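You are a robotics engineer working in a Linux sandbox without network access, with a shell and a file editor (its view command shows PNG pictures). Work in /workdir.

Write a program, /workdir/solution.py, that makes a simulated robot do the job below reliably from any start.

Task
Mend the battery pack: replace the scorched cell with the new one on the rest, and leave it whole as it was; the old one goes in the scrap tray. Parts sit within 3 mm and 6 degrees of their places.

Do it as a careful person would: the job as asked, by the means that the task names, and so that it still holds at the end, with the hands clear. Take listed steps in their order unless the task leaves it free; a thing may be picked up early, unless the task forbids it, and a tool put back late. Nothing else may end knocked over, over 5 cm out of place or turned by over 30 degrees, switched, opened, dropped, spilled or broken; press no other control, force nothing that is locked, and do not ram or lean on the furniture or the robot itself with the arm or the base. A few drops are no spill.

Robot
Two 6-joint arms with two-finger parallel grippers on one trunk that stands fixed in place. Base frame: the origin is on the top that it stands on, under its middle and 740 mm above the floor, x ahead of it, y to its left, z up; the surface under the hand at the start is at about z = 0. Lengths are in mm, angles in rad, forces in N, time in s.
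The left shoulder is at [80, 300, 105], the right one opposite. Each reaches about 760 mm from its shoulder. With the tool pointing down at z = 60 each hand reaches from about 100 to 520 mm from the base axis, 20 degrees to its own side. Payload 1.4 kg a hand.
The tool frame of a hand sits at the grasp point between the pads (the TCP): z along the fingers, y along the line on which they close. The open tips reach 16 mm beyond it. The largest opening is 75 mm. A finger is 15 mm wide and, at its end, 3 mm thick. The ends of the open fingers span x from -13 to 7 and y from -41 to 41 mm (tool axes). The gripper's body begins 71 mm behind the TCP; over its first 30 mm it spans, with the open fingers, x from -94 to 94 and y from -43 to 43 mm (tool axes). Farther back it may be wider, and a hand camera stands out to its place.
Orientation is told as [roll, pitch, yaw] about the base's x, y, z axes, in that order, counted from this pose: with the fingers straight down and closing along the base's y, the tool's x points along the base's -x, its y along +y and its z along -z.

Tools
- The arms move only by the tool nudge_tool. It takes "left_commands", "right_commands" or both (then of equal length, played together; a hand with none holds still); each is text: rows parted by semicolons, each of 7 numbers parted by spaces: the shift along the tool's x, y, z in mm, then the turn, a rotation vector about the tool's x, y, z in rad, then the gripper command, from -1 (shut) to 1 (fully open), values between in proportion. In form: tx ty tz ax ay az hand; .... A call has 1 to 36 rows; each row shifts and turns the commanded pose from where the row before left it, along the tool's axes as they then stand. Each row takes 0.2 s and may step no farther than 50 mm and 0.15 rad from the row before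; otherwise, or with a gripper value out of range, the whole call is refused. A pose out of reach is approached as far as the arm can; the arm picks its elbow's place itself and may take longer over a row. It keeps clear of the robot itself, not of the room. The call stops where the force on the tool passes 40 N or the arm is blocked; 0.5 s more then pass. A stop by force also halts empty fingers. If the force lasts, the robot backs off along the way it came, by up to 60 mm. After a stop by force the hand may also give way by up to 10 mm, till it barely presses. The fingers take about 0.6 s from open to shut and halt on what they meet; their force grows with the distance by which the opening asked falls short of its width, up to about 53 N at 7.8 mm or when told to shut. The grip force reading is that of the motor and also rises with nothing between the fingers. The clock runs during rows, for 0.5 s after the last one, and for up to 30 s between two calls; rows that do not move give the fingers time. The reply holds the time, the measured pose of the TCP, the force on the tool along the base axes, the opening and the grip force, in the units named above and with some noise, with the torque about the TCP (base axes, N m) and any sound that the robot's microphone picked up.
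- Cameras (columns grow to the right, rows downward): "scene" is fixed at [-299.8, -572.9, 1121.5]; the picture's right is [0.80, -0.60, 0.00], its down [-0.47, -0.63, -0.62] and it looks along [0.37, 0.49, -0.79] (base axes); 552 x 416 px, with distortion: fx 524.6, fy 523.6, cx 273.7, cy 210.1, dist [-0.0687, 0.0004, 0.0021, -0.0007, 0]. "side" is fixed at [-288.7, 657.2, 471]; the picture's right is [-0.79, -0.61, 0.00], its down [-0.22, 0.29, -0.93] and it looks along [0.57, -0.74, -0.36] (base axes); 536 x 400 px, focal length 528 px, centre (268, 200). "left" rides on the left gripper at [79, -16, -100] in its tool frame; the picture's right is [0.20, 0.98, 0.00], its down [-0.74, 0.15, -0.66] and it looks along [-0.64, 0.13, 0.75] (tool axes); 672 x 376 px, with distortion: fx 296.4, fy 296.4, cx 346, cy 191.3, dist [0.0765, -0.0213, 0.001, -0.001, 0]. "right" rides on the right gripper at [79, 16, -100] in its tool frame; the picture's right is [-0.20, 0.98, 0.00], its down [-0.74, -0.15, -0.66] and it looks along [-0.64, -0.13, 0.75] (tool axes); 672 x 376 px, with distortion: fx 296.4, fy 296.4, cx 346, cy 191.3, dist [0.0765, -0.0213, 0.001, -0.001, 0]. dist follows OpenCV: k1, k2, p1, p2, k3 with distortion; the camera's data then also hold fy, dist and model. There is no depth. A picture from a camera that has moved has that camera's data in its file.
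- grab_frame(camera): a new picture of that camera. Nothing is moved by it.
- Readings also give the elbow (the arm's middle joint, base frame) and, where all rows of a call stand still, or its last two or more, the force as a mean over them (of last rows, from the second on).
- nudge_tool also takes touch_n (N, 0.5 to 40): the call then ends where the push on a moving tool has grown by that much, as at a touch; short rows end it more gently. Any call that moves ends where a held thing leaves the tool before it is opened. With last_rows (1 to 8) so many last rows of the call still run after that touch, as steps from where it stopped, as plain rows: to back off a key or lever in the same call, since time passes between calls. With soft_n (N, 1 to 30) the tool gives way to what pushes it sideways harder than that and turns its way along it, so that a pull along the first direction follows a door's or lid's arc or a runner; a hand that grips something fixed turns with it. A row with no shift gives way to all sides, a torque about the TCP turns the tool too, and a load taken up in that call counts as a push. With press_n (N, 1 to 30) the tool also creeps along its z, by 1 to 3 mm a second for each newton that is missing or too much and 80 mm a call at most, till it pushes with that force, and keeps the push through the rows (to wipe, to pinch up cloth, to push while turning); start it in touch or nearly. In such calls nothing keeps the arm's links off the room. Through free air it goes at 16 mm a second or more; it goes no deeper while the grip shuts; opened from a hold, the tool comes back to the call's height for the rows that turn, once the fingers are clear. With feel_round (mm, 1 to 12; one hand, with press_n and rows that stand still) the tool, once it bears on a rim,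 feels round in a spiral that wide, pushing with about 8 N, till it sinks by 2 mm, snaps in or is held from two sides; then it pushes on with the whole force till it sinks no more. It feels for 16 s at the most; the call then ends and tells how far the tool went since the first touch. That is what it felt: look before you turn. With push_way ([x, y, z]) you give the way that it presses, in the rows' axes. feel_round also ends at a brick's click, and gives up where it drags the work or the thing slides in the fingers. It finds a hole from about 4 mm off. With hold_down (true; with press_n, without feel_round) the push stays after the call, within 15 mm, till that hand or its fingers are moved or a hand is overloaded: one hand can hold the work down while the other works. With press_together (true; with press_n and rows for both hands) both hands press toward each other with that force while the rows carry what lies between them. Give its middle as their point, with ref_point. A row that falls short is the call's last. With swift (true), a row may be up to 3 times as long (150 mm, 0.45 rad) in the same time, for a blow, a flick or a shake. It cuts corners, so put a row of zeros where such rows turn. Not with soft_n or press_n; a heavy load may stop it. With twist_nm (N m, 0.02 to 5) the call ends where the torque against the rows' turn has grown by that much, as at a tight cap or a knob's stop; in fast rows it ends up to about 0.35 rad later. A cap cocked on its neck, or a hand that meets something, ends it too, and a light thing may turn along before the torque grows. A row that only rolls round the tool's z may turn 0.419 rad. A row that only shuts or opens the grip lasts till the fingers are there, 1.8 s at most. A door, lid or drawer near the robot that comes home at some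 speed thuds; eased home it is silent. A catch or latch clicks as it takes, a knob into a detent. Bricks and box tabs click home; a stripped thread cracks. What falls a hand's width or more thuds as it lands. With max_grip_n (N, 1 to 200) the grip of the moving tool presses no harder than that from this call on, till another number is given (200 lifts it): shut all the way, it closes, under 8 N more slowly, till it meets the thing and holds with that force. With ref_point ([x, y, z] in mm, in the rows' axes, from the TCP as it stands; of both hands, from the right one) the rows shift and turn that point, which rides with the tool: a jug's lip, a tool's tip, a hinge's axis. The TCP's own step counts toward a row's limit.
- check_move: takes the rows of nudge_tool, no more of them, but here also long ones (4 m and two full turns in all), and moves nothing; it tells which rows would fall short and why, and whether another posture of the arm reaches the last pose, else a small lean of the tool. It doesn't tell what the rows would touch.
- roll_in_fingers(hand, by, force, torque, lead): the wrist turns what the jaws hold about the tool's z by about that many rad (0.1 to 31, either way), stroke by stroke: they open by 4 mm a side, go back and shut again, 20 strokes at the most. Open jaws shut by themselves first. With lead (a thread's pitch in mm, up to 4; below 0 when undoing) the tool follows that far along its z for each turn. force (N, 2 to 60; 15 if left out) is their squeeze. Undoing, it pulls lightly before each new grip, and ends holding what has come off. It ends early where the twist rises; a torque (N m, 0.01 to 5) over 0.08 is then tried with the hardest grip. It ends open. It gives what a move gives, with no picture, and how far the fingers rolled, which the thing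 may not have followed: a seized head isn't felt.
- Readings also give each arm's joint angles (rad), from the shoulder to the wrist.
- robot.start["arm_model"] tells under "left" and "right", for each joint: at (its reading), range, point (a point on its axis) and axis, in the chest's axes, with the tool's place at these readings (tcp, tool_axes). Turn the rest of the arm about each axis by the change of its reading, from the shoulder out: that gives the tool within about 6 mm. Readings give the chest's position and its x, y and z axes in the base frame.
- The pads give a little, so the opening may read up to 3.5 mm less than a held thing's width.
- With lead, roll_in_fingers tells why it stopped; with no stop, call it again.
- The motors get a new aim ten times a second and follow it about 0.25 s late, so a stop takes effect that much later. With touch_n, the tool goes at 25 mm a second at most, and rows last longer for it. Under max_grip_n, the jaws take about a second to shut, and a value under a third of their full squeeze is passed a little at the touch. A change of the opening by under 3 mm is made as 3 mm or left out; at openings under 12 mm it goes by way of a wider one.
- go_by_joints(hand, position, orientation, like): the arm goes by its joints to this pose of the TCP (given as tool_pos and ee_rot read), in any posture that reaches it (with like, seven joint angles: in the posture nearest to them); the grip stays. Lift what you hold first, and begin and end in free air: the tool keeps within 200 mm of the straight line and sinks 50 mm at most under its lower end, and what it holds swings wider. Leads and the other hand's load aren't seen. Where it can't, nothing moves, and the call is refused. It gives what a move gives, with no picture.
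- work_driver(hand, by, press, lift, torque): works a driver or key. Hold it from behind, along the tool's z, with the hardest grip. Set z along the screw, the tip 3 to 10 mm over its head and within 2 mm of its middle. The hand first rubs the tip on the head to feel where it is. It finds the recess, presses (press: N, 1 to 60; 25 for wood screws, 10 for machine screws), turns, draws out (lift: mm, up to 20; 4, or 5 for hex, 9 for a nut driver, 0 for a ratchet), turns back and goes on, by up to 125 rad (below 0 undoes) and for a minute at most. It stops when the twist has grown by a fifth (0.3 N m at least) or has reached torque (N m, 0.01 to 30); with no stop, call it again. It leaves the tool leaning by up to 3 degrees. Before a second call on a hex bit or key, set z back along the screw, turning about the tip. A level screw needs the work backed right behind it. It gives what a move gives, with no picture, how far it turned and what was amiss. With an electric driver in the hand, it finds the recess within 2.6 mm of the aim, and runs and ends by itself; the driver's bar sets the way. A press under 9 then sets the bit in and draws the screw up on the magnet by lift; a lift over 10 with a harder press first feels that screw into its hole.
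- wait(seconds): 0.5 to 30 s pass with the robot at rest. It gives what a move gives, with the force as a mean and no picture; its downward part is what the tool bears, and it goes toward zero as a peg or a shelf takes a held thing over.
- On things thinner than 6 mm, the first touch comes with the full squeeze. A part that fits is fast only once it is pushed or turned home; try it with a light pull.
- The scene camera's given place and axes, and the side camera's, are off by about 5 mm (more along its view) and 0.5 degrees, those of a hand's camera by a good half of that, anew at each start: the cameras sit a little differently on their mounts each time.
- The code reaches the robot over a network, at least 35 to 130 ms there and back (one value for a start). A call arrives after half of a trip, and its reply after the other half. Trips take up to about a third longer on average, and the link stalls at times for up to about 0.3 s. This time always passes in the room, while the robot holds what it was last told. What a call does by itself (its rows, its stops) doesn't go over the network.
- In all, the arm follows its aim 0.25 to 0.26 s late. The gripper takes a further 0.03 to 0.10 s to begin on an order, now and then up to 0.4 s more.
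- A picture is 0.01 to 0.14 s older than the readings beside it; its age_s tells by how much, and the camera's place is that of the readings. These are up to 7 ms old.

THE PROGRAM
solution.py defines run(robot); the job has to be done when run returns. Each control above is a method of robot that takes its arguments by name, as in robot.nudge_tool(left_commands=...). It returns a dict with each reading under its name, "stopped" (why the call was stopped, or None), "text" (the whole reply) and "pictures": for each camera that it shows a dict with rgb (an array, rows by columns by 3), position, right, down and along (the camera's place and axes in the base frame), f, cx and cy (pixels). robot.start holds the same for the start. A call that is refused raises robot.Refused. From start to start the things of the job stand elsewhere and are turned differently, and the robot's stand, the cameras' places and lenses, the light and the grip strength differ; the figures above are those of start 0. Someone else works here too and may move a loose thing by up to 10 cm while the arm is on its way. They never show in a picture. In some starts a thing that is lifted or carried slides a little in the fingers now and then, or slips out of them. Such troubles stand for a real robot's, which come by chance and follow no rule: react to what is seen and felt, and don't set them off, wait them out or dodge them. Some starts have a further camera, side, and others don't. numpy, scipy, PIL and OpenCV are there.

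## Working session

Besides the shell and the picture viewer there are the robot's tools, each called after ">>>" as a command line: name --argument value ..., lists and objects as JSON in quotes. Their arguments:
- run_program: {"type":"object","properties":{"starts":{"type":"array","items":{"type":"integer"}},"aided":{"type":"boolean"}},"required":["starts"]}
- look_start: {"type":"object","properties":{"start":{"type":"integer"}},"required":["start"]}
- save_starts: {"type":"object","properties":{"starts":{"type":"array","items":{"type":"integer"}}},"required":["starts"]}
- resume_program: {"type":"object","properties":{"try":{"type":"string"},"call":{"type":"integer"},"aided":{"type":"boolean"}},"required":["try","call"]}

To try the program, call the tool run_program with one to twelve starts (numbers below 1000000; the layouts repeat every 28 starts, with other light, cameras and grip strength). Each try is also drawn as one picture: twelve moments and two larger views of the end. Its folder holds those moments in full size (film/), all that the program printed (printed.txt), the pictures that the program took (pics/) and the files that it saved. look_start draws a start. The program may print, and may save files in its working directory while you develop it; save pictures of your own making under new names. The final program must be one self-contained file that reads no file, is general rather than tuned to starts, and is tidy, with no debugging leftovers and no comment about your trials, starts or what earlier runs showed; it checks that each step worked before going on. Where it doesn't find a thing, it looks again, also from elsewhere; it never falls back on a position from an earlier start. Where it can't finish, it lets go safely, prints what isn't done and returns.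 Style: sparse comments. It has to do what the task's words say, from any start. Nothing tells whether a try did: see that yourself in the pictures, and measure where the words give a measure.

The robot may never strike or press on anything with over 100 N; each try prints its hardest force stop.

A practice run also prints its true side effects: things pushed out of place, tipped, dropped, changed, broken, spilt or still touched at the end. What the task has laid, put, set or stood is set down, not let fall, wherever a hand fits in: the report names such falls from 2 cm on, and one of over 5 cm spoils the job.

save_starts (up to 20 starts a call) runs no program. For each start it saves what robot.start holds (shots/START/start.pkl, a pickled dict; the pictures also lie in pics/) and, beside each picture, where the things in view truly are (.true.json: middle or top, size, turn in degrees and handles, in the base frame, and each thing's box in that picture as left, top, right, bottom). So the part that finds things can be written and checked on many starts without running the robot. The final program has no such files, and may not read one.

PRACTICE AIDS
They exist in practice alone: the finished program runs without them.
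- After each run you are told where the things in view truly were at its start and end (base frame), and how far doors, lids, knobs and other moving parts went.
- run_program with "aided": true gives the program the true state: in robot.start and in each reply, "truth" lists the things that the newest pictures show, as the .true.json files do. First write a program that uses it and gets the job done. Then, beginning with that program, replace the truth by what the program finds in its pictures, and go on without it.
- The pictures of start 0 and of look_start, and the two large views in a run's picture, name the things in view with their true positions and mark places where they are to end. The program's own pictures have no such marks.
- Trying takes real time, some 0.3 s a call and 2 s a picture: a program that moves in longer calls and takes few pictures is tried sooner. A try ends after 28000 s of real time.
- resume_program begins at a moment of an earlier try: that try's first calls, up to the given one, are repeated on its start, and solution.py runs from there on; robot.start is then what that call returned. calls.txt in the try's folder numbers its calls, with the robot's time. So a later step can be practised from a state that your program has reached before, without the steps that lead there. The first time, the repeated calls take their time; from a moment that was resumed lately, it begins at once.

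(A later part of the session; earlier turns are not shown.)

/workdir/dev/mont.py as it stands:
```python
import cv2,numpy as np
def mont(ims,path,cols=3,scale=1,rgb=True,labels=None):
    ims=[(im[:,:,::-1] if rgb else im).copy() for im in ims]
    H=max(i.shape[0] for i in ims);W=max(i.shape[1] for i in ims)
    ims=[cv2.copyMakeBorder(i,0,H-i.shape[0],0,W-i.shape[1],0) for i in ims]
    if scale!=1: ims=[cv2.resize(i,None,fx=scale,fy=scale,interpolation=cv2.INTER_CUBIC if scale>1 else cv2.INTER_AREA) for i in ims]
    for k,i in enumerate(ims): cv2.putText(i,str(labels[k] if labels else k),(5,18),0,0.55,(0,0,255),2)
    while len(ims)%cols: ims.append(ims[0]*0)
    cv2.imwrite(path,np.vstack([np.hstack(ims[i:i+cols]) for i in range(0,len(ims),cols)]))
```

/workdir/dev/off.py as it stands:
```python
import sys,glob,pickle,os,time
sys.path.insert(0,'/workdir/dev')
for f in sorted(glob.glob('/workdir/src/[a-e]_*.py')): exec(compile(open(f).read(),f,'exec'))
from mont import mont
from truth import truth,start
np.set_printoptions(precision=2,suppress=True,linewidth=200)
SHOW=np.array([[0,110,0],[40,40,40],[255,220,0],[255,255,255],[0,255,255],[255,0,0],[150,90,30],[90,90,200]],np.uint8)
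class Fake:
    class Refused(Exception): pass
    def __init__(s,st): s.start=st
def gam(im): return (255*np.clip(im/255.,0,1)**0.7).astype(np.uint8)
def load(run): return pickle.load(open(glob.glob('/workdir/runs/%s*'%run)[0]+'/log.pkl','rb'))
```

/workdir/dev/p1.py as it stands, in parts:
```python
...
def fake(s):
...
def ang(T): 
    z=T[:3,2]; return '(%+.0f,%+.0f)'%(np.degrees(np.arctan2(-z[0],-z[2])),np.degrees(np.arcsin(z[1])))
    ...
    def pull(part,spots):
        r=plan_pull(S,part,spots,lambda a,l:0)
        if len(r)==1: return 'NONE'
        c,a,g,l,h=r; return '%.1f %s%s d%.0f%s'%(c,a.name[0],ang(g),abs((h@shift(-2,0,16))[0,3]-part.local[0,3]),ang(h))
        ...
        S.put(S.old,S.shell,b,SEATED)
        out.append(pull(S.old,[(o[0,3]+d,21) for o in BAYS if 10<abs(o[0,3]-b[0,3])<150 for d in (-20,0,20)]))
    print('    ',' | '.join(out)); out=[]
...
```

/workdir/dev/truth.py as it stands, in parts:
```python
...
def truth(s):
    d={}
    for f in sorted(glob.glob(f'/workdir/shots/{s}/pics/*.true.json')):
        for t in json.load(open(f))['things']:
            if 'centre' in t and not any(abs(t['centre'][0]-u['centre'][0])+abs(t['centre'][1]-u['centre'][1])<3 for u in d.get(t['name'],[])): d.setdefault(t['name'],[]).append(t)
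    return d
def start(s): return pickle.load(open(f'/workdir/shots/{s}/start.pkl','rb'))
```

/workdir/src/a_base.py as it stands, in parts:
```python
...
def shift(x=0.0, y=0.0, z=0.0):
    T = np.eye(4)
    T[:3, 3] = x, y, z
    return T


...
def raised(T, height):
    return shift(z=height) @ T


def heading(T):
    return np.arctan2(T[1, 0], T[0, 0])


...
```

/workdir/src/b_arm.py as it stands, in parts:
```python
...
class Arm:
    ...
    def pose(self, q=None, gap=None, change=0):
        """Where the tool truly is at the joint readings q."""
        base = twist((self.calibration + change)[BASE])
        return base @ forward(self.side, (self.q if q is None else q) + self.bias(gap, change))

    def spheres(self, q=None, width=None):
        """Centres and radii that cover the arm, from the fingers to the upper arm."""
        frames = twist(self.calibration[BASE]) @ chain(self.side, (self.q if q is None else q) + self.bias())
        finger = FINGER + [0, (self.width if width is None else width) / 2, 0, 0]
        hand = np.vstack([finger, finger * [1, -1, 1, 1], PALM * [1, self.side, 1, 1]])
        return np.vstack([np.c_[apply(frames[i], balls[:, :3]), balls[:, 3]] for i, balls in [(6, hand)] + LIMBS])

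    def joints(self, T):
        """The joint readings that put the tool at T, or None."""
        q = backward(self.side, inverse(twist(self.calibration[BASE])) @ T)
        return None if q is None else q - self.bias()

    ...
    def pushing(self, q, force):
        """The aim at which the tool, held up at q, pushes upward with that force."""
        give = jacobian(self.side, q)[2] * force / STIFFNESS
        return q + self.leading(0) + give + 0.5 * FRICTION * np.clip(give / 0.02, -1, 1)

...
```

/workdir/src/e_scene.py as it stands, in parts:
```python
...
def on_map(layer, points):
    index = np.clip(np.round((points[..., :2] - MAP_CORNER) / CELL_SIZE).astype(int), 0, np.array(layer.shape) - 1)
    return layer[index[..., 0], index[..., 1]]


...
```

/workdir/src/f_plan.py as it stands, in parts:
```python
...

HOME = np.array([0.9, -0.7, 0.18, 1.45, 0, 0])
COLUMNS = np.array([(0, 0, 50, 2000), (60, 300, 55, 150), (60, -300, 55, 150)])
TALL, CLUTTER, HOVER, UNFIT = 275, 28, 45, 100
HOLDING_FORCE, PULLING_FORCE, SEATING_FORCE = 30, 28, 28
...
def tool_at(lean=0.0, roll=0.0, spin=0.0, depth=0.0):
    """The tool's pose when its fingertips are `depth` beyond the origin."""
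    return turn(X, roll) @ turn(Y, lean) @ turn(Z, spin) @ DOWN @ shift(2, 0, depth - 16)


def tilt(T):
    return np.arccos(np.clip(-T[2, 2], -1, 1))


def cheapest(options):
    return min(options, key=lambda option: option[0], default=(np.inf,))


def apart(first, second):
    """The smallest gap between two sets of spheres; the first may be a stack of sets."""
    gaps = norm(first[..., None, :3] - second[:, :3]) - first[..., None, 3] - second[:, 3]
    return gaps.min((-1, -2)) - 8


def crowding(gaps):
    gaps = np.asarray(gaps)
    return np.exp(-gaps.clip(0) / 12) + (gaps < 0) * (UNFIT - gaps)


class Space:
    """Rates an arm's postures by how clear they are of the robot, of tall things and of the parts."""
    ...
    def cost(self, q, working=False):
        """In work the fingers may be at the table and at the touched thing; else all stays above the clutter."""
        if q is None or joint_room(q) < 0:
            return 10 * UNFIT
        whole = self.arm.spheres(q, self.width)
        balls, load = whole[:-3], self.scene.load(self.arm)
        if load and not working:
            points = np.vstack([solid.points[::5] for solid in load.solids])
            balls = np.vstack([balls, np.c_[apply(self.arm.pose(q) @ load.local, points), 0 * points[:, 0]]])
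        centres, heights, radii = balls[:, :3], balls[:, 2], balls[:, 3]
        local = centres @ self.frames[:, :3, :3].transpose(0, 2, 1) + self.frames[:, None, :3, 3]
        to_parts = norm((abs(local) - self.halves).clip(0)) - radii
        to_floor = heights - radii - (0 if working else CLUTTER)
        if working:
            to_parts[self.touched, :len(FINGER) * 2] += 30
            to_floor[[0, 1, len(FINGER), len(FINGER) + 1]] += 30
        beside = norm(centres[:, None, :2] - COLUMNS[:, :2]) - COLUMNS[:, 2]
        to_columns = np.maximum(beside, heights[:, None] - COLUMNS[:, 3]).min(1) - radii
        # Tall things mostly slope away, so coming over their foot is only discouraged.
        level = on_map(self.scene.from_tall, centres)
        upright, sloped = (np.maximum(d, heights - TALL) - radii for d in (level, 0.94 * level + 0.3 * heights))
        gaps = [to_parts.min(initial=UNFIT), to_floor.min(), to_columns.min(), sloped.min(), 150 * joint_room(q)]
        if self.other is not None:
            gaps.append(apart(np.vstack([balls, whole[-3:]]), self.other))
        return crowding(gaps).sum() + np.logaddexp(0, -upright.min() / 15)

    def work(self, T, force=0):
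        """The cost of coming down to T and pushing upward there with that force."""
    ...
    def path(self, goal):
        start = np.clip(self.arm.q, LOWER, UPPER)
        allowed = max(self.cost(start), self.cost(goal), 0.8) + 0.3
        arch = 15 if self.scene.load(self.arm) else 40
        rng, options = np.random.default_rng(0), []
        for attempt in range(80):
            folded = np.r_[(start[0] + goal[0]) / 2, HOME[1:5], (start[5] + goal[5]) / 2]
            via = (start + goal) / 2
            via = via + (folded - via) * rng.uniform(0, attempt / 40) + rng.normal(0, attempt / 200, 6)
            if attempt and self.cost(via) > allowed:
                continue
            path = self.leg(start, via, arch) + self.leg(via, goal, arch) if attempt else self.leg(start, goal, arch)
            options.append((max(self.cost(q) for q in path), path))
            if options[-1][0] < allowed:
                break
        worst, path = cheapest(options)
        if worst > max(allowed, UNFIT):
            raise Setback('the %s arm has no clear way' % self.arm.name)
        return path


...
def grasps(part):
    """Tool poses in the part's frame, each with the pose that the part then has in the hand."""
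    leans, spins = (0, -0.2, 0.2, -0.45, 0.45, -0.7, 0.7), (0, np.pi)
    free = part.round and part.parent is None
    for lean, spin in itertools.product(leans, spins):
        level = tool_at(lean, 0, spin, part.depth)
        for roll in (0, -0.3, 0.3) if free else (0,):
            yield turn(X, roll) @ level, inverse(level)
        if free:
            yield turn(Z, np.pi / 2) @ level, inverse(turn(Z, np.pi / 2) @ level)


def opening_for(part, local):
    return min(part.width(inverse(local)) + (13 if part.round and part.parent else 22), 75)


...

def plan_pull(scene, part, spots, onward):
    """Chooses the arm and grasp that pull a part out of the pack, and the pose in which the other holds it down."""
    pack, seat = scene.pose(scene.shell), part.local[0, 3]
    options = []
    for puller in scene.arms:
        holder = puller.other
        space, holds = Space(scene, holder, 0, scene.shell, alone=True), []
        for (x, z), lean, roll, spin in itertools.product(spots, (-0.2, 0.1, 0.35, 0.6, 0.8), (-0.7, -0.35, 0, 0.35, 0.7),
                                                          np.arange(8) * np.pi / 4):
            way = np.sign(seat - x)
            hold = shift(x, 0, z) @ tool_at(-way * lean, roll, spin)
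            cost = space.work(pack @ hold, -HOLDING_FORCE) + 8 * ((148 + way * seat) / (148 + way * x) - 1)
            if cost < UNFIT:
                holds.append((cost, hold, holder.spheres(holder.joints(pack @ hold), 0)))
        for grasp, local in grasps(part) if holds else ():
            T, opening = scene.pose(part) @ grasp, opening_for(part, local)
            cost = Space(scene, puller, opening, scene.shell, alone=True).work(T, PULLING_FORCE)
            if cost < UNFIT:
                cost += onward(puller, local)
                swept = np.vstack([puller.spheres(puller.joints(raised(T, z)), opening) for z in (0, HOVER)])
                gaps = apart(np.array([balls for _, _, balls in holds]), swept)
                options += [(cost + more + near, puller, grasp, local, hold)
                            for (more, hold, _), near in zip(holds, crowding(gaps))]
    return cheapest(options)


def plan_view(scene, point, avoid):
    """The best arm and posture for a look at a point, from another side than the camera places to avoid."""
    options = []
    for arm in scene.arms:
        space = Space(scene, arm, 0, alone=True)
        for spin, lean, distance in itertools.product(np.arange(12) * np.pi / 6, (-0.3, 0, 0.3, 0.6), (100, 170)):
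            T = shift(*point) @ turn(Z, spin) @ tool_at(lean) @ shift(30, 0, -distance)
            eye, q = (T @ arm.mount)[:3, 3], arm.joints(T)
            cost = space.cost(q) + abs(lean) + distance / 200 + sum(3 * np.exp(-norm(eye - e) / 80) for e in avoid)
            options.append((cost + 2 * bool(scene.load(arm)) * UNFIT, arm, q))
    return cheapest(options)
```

```bash
cd /workdir; python3 dev/p1.py "range(28)" > /tmp/p1.txt; python3 - <<'E'
import re
L=open('/tmp/p1.txt').read().split('\n')
for i in range(0,len(L)-1,3):
    a=[x.split()[0] for x in L[i].split(' ',1)[1].split('|')]; b=[x.split()[0] for x in L[i+1].split('|')]
    print(L[i].split()[0],' '.join(a[:4]),L[i].split('|')[-1].split()[1],'|',' '.join(b),'|',L[i+2].strip())
E
```

```text
0 6.5 5.0 0.9 0.4 0.9 | 5.9 5.6 5.8 4.8 | new 1.4 1.8 1.3 1.7 1.4 1.5 1.9 1.7 left (+12,-17)
1 5.3 5.0 0.4 0.3 0.1 | 5.1 6.0 5.2 5.1 | new 2.1 2.6 1.5 2.0 1.6 1.4 2.7 1.3 left (+26,+0)
2 4.3 6.1 0.2 0.5 0.1 | 3.9 5.6 5.5 6.4 | new 0.4 1.9 0.5 2.1 1.2 3.1 2.1 6.6 right (+0,+17)
3 5.4 6.4 0.3 0.4 0.1 | 5.1 5.4 5.8 6.2 | new 0.4 0.6 0.5 0.5 0.7 0.5 1.3 0.8 right (+11,+0)
4 4.0 3.8 0.2 0.2 0.1 | 3.8 4.8 4.5 3.7 | new 1.2 0.4 1.1 0.4 1.1 1.1 1.2 1.2 right (-0,-17)
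5 10.5 8.2 1.2 0.2 0.2 | 9.7 7.2 8.6 7.4 | new 2.5 2.3 1.5 1.4 1.2 1.2 1.2 1.2 left (-0,+17)
6 4.0 3.7 0.2 0.2 0.1 | 3.8 4.9 4.7 3.6 | new 0.4 20.1 0.5 2.9 0.5 0.6 0.5 0.5 right (+11,+0)
7 7.2 4.6 0.7 0.2 0.1 | 6.9 6.5 5.7 4.3 | new 1.9 1.7 1.4 1.3 1.2 1.2 1.2 1.2 left (-0,+17)
8 3.8 3.8 0.2 0.3 0.3 | 3.7 4.7 4.8 3.6 | new 0.3 0.4 0.4 0.8 1.1 20.1 2.5 20.1 left (-0,+0)
9 5.8 6.5 1.1 1.3 0.9 | 5.1 6.2 7.0 6.3 | new 1.2 2.7 1.0 2.6 1.4 2.8 2.0 2.3 right (+0,+0)
10 4.4 4.0 0.4 0.2 0.1 | 4.2 5.0 4.9 3.8 | new 0.5 0.5 0.6 0.6 1.1 1.1 1.1 2.5 left (+40,+0)
11 3.9 116.3 0.2 1.3 0.4 | 3.9 5.2 9.0 116.2 | new 0.6 0.4 0.8 0.6 1.5 0.9 2.8 2.0 left (+26,+0)
12 6.2 4.3 0.7 0.2 0.2 | 6.1 5.5 5.4 3.9 | new 1.9 1.7 1.0 0.8 1.5 0.7 20.2 1.2 left (+26,+0)
13 7.0 4.5 0.6 0.2 0.1 | 7.0 6.5 5.4 4.3 | new 1.8 0.8 0.8 0.4 0.6 0.3 0.6 0.3 left (-0,+0)
14 5.7 7.1 0.3 1.0 0.2 | 5.4 5.4 6.6 7.7 | new 1.7 1.8 2.0 1.3 2.2 1.4 3.2 2.5 left (+26,+0)
15 4.1 3.8 0.3 0.2 0.1 | 4.0 5.0 4.6 3.8 | new 0.4 0.4 0.3 0.3 0.3 0.3 0.3 0.3 right (-0,+0)
16 117.9 3.8 0.2 0.2 0.1 | 114.6 7.9 4.8 3.8 | new 20.1 0.4 20.1 0.3 2.7 0.3 0.7 0.3 right (-0,+0)
17 4.0 3.9 0.2 0.2 0.1 | 3.8 4.8 4.6 3.8 | new 1.1 0.3 1.1 0.4 1.1 1.1 1.1 1.3 right (+0,-17)
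18 7.1 4.8 0.4 0.2 0.1 | 6.3 6.8 5.0 4.6 | new 20.2 2.0 2.0 2.0 1.4 2.0 1.4 2.9 right (-27,+15)
19 3.8 6.1 0.2 0.7 0.1 | 3.6 4.7 4.9 6.1 | new 0.3 0.3 0.3 0.7 0.4 20.1 1.2 20.1 left (-0,+0)
20 3.6 4.0 0.2 0.6 0.2 | 3.5 4.5 4.9 3.8 | new 0.3 0.3 0.4 0.4 0.6 1.0 1.1 2.0 right (-27,+15)
21 8.4 3.6 0.3 0.2 0.1 | 8.0 6.7 5.3 3.5 | new inf inf inf inf inf inf inf inf
22 4.0 5.3 0.2 0.2 0.1 | 3.9 7.8 5.0 5.3 | new 0.6 0.3 0.4 0.3 0.3 0.3 0.3 0.3 right (-0,+0)
23 4.8 4.1 0.5 0.2 0.1 | 4.7 5.2 5.1 3.8 | new 0.9 1.4 0.4 0.6 0.4 0.5 0.5 0.5 left (+11,+0)
24 4.5 4.1 0.4 0.2 0.2 | 4.1 5.1 5.2 3.6 | new 2.2 2.2 2.1 2.2 2.0 2.2 2.1 2.2 left (+26,+0)
25 5.8 3.9 1.3 0.2 0.1 | 5.6 6.2 4.7 3.7 | new 2.8 1.5 2.6 0.6 2.7 0.4 2.0 1.1 left (+26,+0)
26 4.6 4.1 0.5 0.2 0.2 | 4.2 5.0 4.7 3.9 | new 0.7 20.2 0.5 20.2 0.5 20.2 0.5 20.2 left (-11,+0)
27 5.1 4.3 0.8 1.0 0.9 | 4.7 5.8 6.2 4.0 | new 1.1 2.0 1.6 1.9 2.1 2.1 2.4 2.4 right (-0,+17)
```

```bash
cd /workdir; cat > /tmp/q.py <<'E'
exec(open('/workdir/dev/p1.py').read().split("if __name__")[0])
for s in (11,16,21,5):
    S=fake(s); print(s,S.shell.local[:2,3],np.degrees(heading(S.shell.local)),[S.pose(c)[:2,3] for c in S.clips],[(l['centre'],l['yaw']) for l in truth(s).get('leaflet',[])])
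    for c in S.clips:
        r=plan_pull(S,c,[(c.seat[0,3]-np.sign(c.seat[0,3])*d,25) for d in (50,65,80,100,130)],lambda a,l:0)
        cst,a,g,l,h=r; H=S.pose(S.shell)@h; print('  %.1f'%cst,a.name,a.joints(S.pose(c)@g),'holder',a.other.joints(H),(h@shift(-2,0,16))[0,3],'tilt %.0f'%np.degrees(tilt(H)), a.other.pushing(a.other.joints(H),-30))
S=fake(21); a=S.arms[1]
for g,l in grasps(S.new):
    T=S.pose(S.new)@g; q=a.joints(T)
    if q is not None: print(ang(g),q,a.joints(raised(T,45)),Space(S,a,40,S.shell,True,S.new).cost(q,True), on_map(S.from_tall,T[:3,3]))
E
python3 /tmp/q.py; python3 - <<'E'
import sys; sys.path.insert(0,'/workdir/dev')
from mont import mont
import cv2
mont([cv2.imread('/workdir/shots/%d/pics/000_scene.png'%s)[...,::-1] for s in (11,16,21,7)],'/workdir/v/a.png',2,1.5)
E
```

```text
11 [409. 172.] -66.0 [array([366.7 , 267.01]), array([451.3 ,  76.99])] [([629.0, 238.0, 133.0], -90.0)]
  3.9 left [ 0.27  0.13  0.69  0.68 -0.44 -1.74] holder [ 0.83  1.04 -0.73  0.71  0.42  1.21] -54.0 tilt 39 [ 0.83  1.26 -0.59  1.01  0.14  1.12]
  116.3 left [-0.53  0.72 -0.34  1.03 -0.12  0.62] holder [ 1.17  1.08 -0.72  0.92 -0.72 -1.59] 24.0 tilt 44 [ 1.17  1.29 -0.59  1.08 -0.3  -1.55]
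16 [ 424. -178.] -113.0 [array([464.64, -82.27]), array([ 383.36, -273.73])] []
  117.9 right [ 0.5   0.76 -0.41  1.06  0.12 -0.66] holder [-1.12  1.09 -0.75  0.92  0.72  1.62] -39.0 tilt 44 [-1.12  1.31 -0.62  1.09  0.3   1.58]
  3.8 right [-0.28  0.2   0.61  0.7   0.45  1.71] holder [-0.96  0.88 -0.48  0.56 -0.33  1.8 ] 54.0 tilt 39 [-0.96  1.12 -0.32  1.02 -0.29  1.71]
21 [377.  64.] 174.0 [array([480.43,  53.13]), array([273.57,  74.87])] [([558.0, -295.0, 133.0], 179.0)]
  8.4 left [-0.53  0.91 -0.66  1.15  0.08 -0.41] holder [ 1.14  0.53  0.28  0.15 -0.65 -1.17] -4.0 tilt 49 [ 1.14  0.71  0.4   0.43 -0.31 -1.07]
  3.6 right [ 1.32  0.57  0.07  0.86 -0.44 -1.74] holder [-0.39  0.51  0.11  1.22 -0.42 -1.74] 54.0 tilt 28 [-0.39  0.64  0.19  1.07 -0.1  -1.79]
5 [377. 233.] -178.0 [array([480.94, 236.63]), array([273.06, 229.37])] [([509.0, 11.0, 133.0], -133.0)]
  10.5 left [-0.15  0.61 -0.15  0.92  0.04 -0.18] holder [ 1.23  0.88 -0.22  0.   -0.53 -1.12] -4.0 tilt 58 [ 1.23  1.11 -0.07  0.45 -0.3  -1.  ]
  8.2 left [-0.51 -0.6   1.19  0.35  0.34 -0.43] holder [ 0.95  0.96 -0.66  0.58  0.23  0.29] 4.0 tilt 41 [ 0.95  1.19 -0.51  0.94  0.1   0.24]
(+12,+17) [ 0.29  1.06 -0.84  1.05 -0.19  2.69] [ 0.29  1.15 -1.18  1.31 -0.19  2.69] 1000 65.0
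(+26,+0) [ 0.18  0.94 -0.54  0.77  0.21  2.68] [ 0.18  0.92 -0.68  0.93  0.21  2.68] 1000 60.0
(+27,-15) [ 0.11  1.16 -0.95  1.11  0.48  2.7 ] None 1000 55.0
(+27,+15) [ 0.25  0.83 -0.28  0.5  -0.06  2.63] [ 0.25  0.78 -0.38  0.64 -0.06  2.63] 1000 65.0
(+40,+0) [ 0.14  0.82 -0.13  0.26  0.34  2.71] [ 0.14  0.75 -0.21  0.4   0.34  2.71] 1000 60.0
(+41,-13) [ 0.09  0.91 -0.31  0.46  0.58  2.81] [ 0.09  0.85 -0.39  0.6   0.58  2.81] 1000 55.0
(+41,+13) [0.2  0.76 0.02 0.05 0.1  2.59] [ 0.2   0.68 -0.04  0.19  0.1   2.59] 1000 60.0
(+40,+0) [ 0.21  1.01 -0.72  0.63  0.3  -0.38] [ 0.21  1.03 -0.93  0.83  0.3  -0.38] 139.02826522114273 55.0
(+41,+13) [ 0.29  0.88 -0.42  0.36  0.04 -0.49] [ 0.29  0.84 -0.54  0.52  0.04 -0.49] 130.67912837096927 60.0
```

View /workdir/v/a.png

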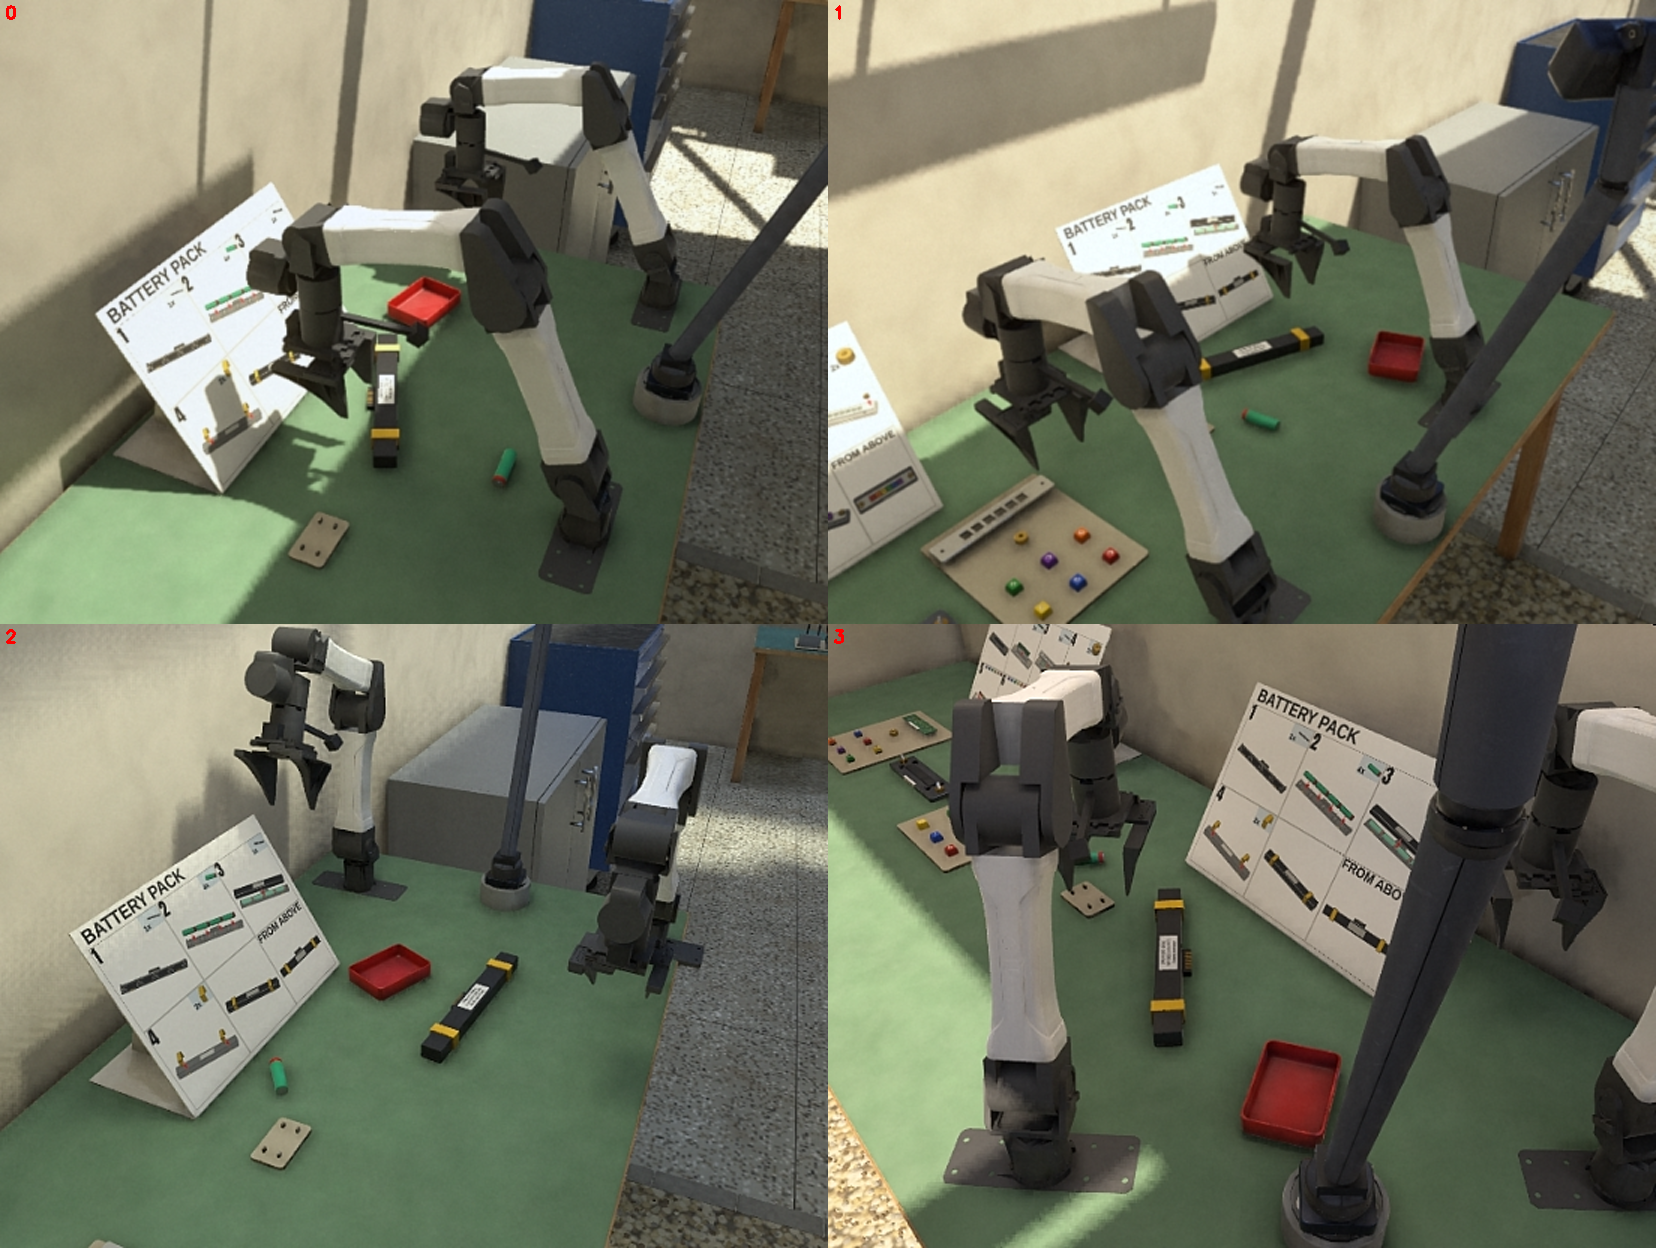

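```bash
cd /workdir; python3 - <<'E'
p='src/f_plan.py'; s=open(p).read()
s=s.replace("HOME = np.array([0.9, -0.7, 0.18, 1.45, 0, 0])","HOME = np.array([-0.1, -0.45, -0.55, 1.45, 0, 0])\nFOLDED = np.array([0, -0.5, 0.2, 1.3, 0, 0])")
s=s.replace("folded = np.r_[(start[0] + goal[0]) / 2, HOME[1:5], (start[5] + goal[5]) / 2]\n            via = (start + goal) / 2\n            via = via + (folded - via) * rng.uniform(0, attempt / 40) + rng.normal(0, attempt / 200, 6)",
"via = (start + goal) / 2\n            via += (FOLDED - via) * [0, 1, 1, 1, 1, 0] * rng.uniform(0, attempt / 50) + rng.normal(0, attempt / 200, 6)")
s=s.replace("""        upright, sloped = (np.maximum(d, heights - TALL) - radii for d in (level, 0.94 * level + 0.3 * heights))
""","""        above = np.minimum(heights - TALL, level + 200)
        upright, sloped = (np.maximum(gap, above) - radii for gap in (level, 0.94 * level + 0.3 * heights))
""")
s=s.replace("leans, spins = (0, -0.2, 0.2, -0.45, 0.45, -0.7, 0.7), (0, np.pi)\n    free = part.round and part.parent is None\n    for lean, spin in itertools.product(leans, spins):",
"free = part.round and part.parent is None\n    for lean, spin in itertools.product(np.linspace(-0.7, 0.7, 11), (0, np.pi)):")
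old=s[s.index("def plan_pull"):s.index("def plan_view")]
s=s.replace(old,'''def plan_pull(scene, part, puller, spans, onward):
    """The grasp that pulls a part out of the pack, and the pose in which the other arm holds the pack down."""
    pack, seat, holder = scene.pose(scene.shell), part.local[0, 3], puller.other
    pulls, swept = [], []
    for grasp, local in grasps(part):
        T, opening = scene.pose(part) @ grasp, opening_for(part, local)
        cost = Space(scene, puller, opening, scene.shell, alone=True).work(T, PULLING_FORCE)
        if cost < UNFIT:
            pulls.append((cost + onward(puller, local), puller, grasp, local))
            swept.append(np.vstack([puller.spheres(puller.joints(raised(T, z)), opening) for z in (0, HOVER)]))
    if not pulls:
        return (np.inf,)
    space, rng = Space(scene, holder, 0, scene.shell, alone=True), np.random.default_rng(0)

    def rate(choice):
        x, z = min(((np.clip(choice[0], low, high), z) for low, high, z in spans), key=lambda p: abs(p[0] - choice[0]))
        way, hold = np.sign(seat - x), shift(x, 0, z) @ tool_at(*choice[1:])
        cost = space.work(pack @ hold, -HOLDING_FORCE) + 7 * ((148 + way * seat) / (148 + way * x) - 1)
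        if cost > UNFIT:
            return np.inf, choice
        near = crowding(apart(np.array(swept), holder.spheres(holder.joints(pack @ hold), 0)))
        more, *pull = cheapest((pull[0] + 1.5 * n, *pull[1:]) for pull, n in zip(pulls, near))
        return cost + more, choice, *pull, hold

    options = [rate([seat, 0, 0, 0] + rng.uniform(-1, 1, 4) * [130, 1, 1, np.pi]) for _ in range(1000)]
    for best in sorted(options, key=lambda option: option[0])[:4]:
        for size in np.geomspace(1, 0.1, 120):
            best = cheapest([best, rate(best[1] + size * rng.normal(0, [25, 0.25, 0.25, 0.5]))])
        options.append(best)
    cost, _, *plan = cheapest(options)
    return cost, *plan


''')
open(p,'w').write(s)
p='dev/p1.py'; s=open(p).read()
s=s.replace("r=plan_pull(S,part,spots,lambda a,l:0)","r=cheapest(plan_pull(S,part,a,spots,lambda a,l:0) for a in S.arms)")
s=s.replace("[(c.seat[0,3]-np.sign(c.seat[0,3])*d,25) for d in (50,65,80,100,130)]","[(-85,85,25)]").replace("[(o[0,3]+d,21) for o in BAYS if 10<abs(o[0,3]-b[0,3])<150 for d in (-20,0,20)]","[(o[0,3]-23,o[0,3]+23,21) for o in BAYS if o is not b]")
open(p,'w').write(s)
E
python3 dev/p1.py "[1,11,16,5,22]"
```

```text
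1 4.8 l(-24,+0) d37(+43,+2) | 4.1 r(-0,+0) d19(-41,+21) | 0.4 | 0.2 | lid 0.1 8.0s
     4.6 l(-24,+0) d46(+36,+9) | 5.1 r(-8,+0) d46(-6,-44) | 4.4 r(+32,+0) d46(-26,-14) | 4.0 r(-8,+0) d46(-29,+25)
     new 1.8 2.2 1.5 1.8 1.6 1.3 2.3 1.3 left (+16,+0)
11 2.7 l(-32,+0) d19(+28,+21) | 6.1 l(-16,+0) d43(-5,+51) | 0.2 | 1.3 | lid 0.3 2.2s
     3.1 l(-24,+0) d46(+24,+19) | 4.5 l(-32,+0) d46(+26,+22) | 5.7 l(-8,+0) d46(+4,+53) | 5.8 l(-16,+0) d46(-2,+50)
     new 0.6 0.4 0.8 0.5 1.4 1.0 2.7 1.9 left (+24,+0)
16 4.3 r(+8,+0) d32(+9,+50) | 2.7 r(+24,+0) d19(-32,+23) | 0.2 | 0.2 | lid 0.1 3.8s
     4.4 r(+8,+0) d46(-7,+51) | 5.1 r(+0,+0) d46(-6,+53) | 4.3 r(+32,+0) d46(-30,+17) | 3.1 r(+24,+0) d46(-25,+21)
     new 20.1 0.4 20.1 0.3 2.3 0.3 0.6 0.3 right (-0,+0)
5 8.0 l(+16,+0) d19(+66,-34) | 5.3 l(+40,+0) d30(-21,-44) | 1.2 | 0.2 | lid 0.2 2.2s
     7.8 l(+24,+0) d46(+54,-42) | 6.1 l(+8,+0) d46(+39,-45) | 7.5 l(-8,+0) d46(+37,-24) | 5.0 l(+40,+0) d46(-7,-40)
     new 2.4 2.3 1.5 1.5 1.2 1.2 1.2 1.2 left (-0,+17)
22 3.2 l(-40,+0) d19(+37,+10) | 3.8 r(+24,+0) d19(-53,-0) | 0.2 | 0.2 | lid 0.1 4.9s
     3.4 l(-32,+0) d46(+27,+14) | 6.3 r(+24,+0) d46(-27,+9) | 4.0 r(+24,+0) d46(-30,+10) | 4.0 r(+16,+0) d46(-49,+1)
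     new 0.6 0.3 0.4 0.3 0.3 0.3 0.3 0.3 right (-0,+0)
```

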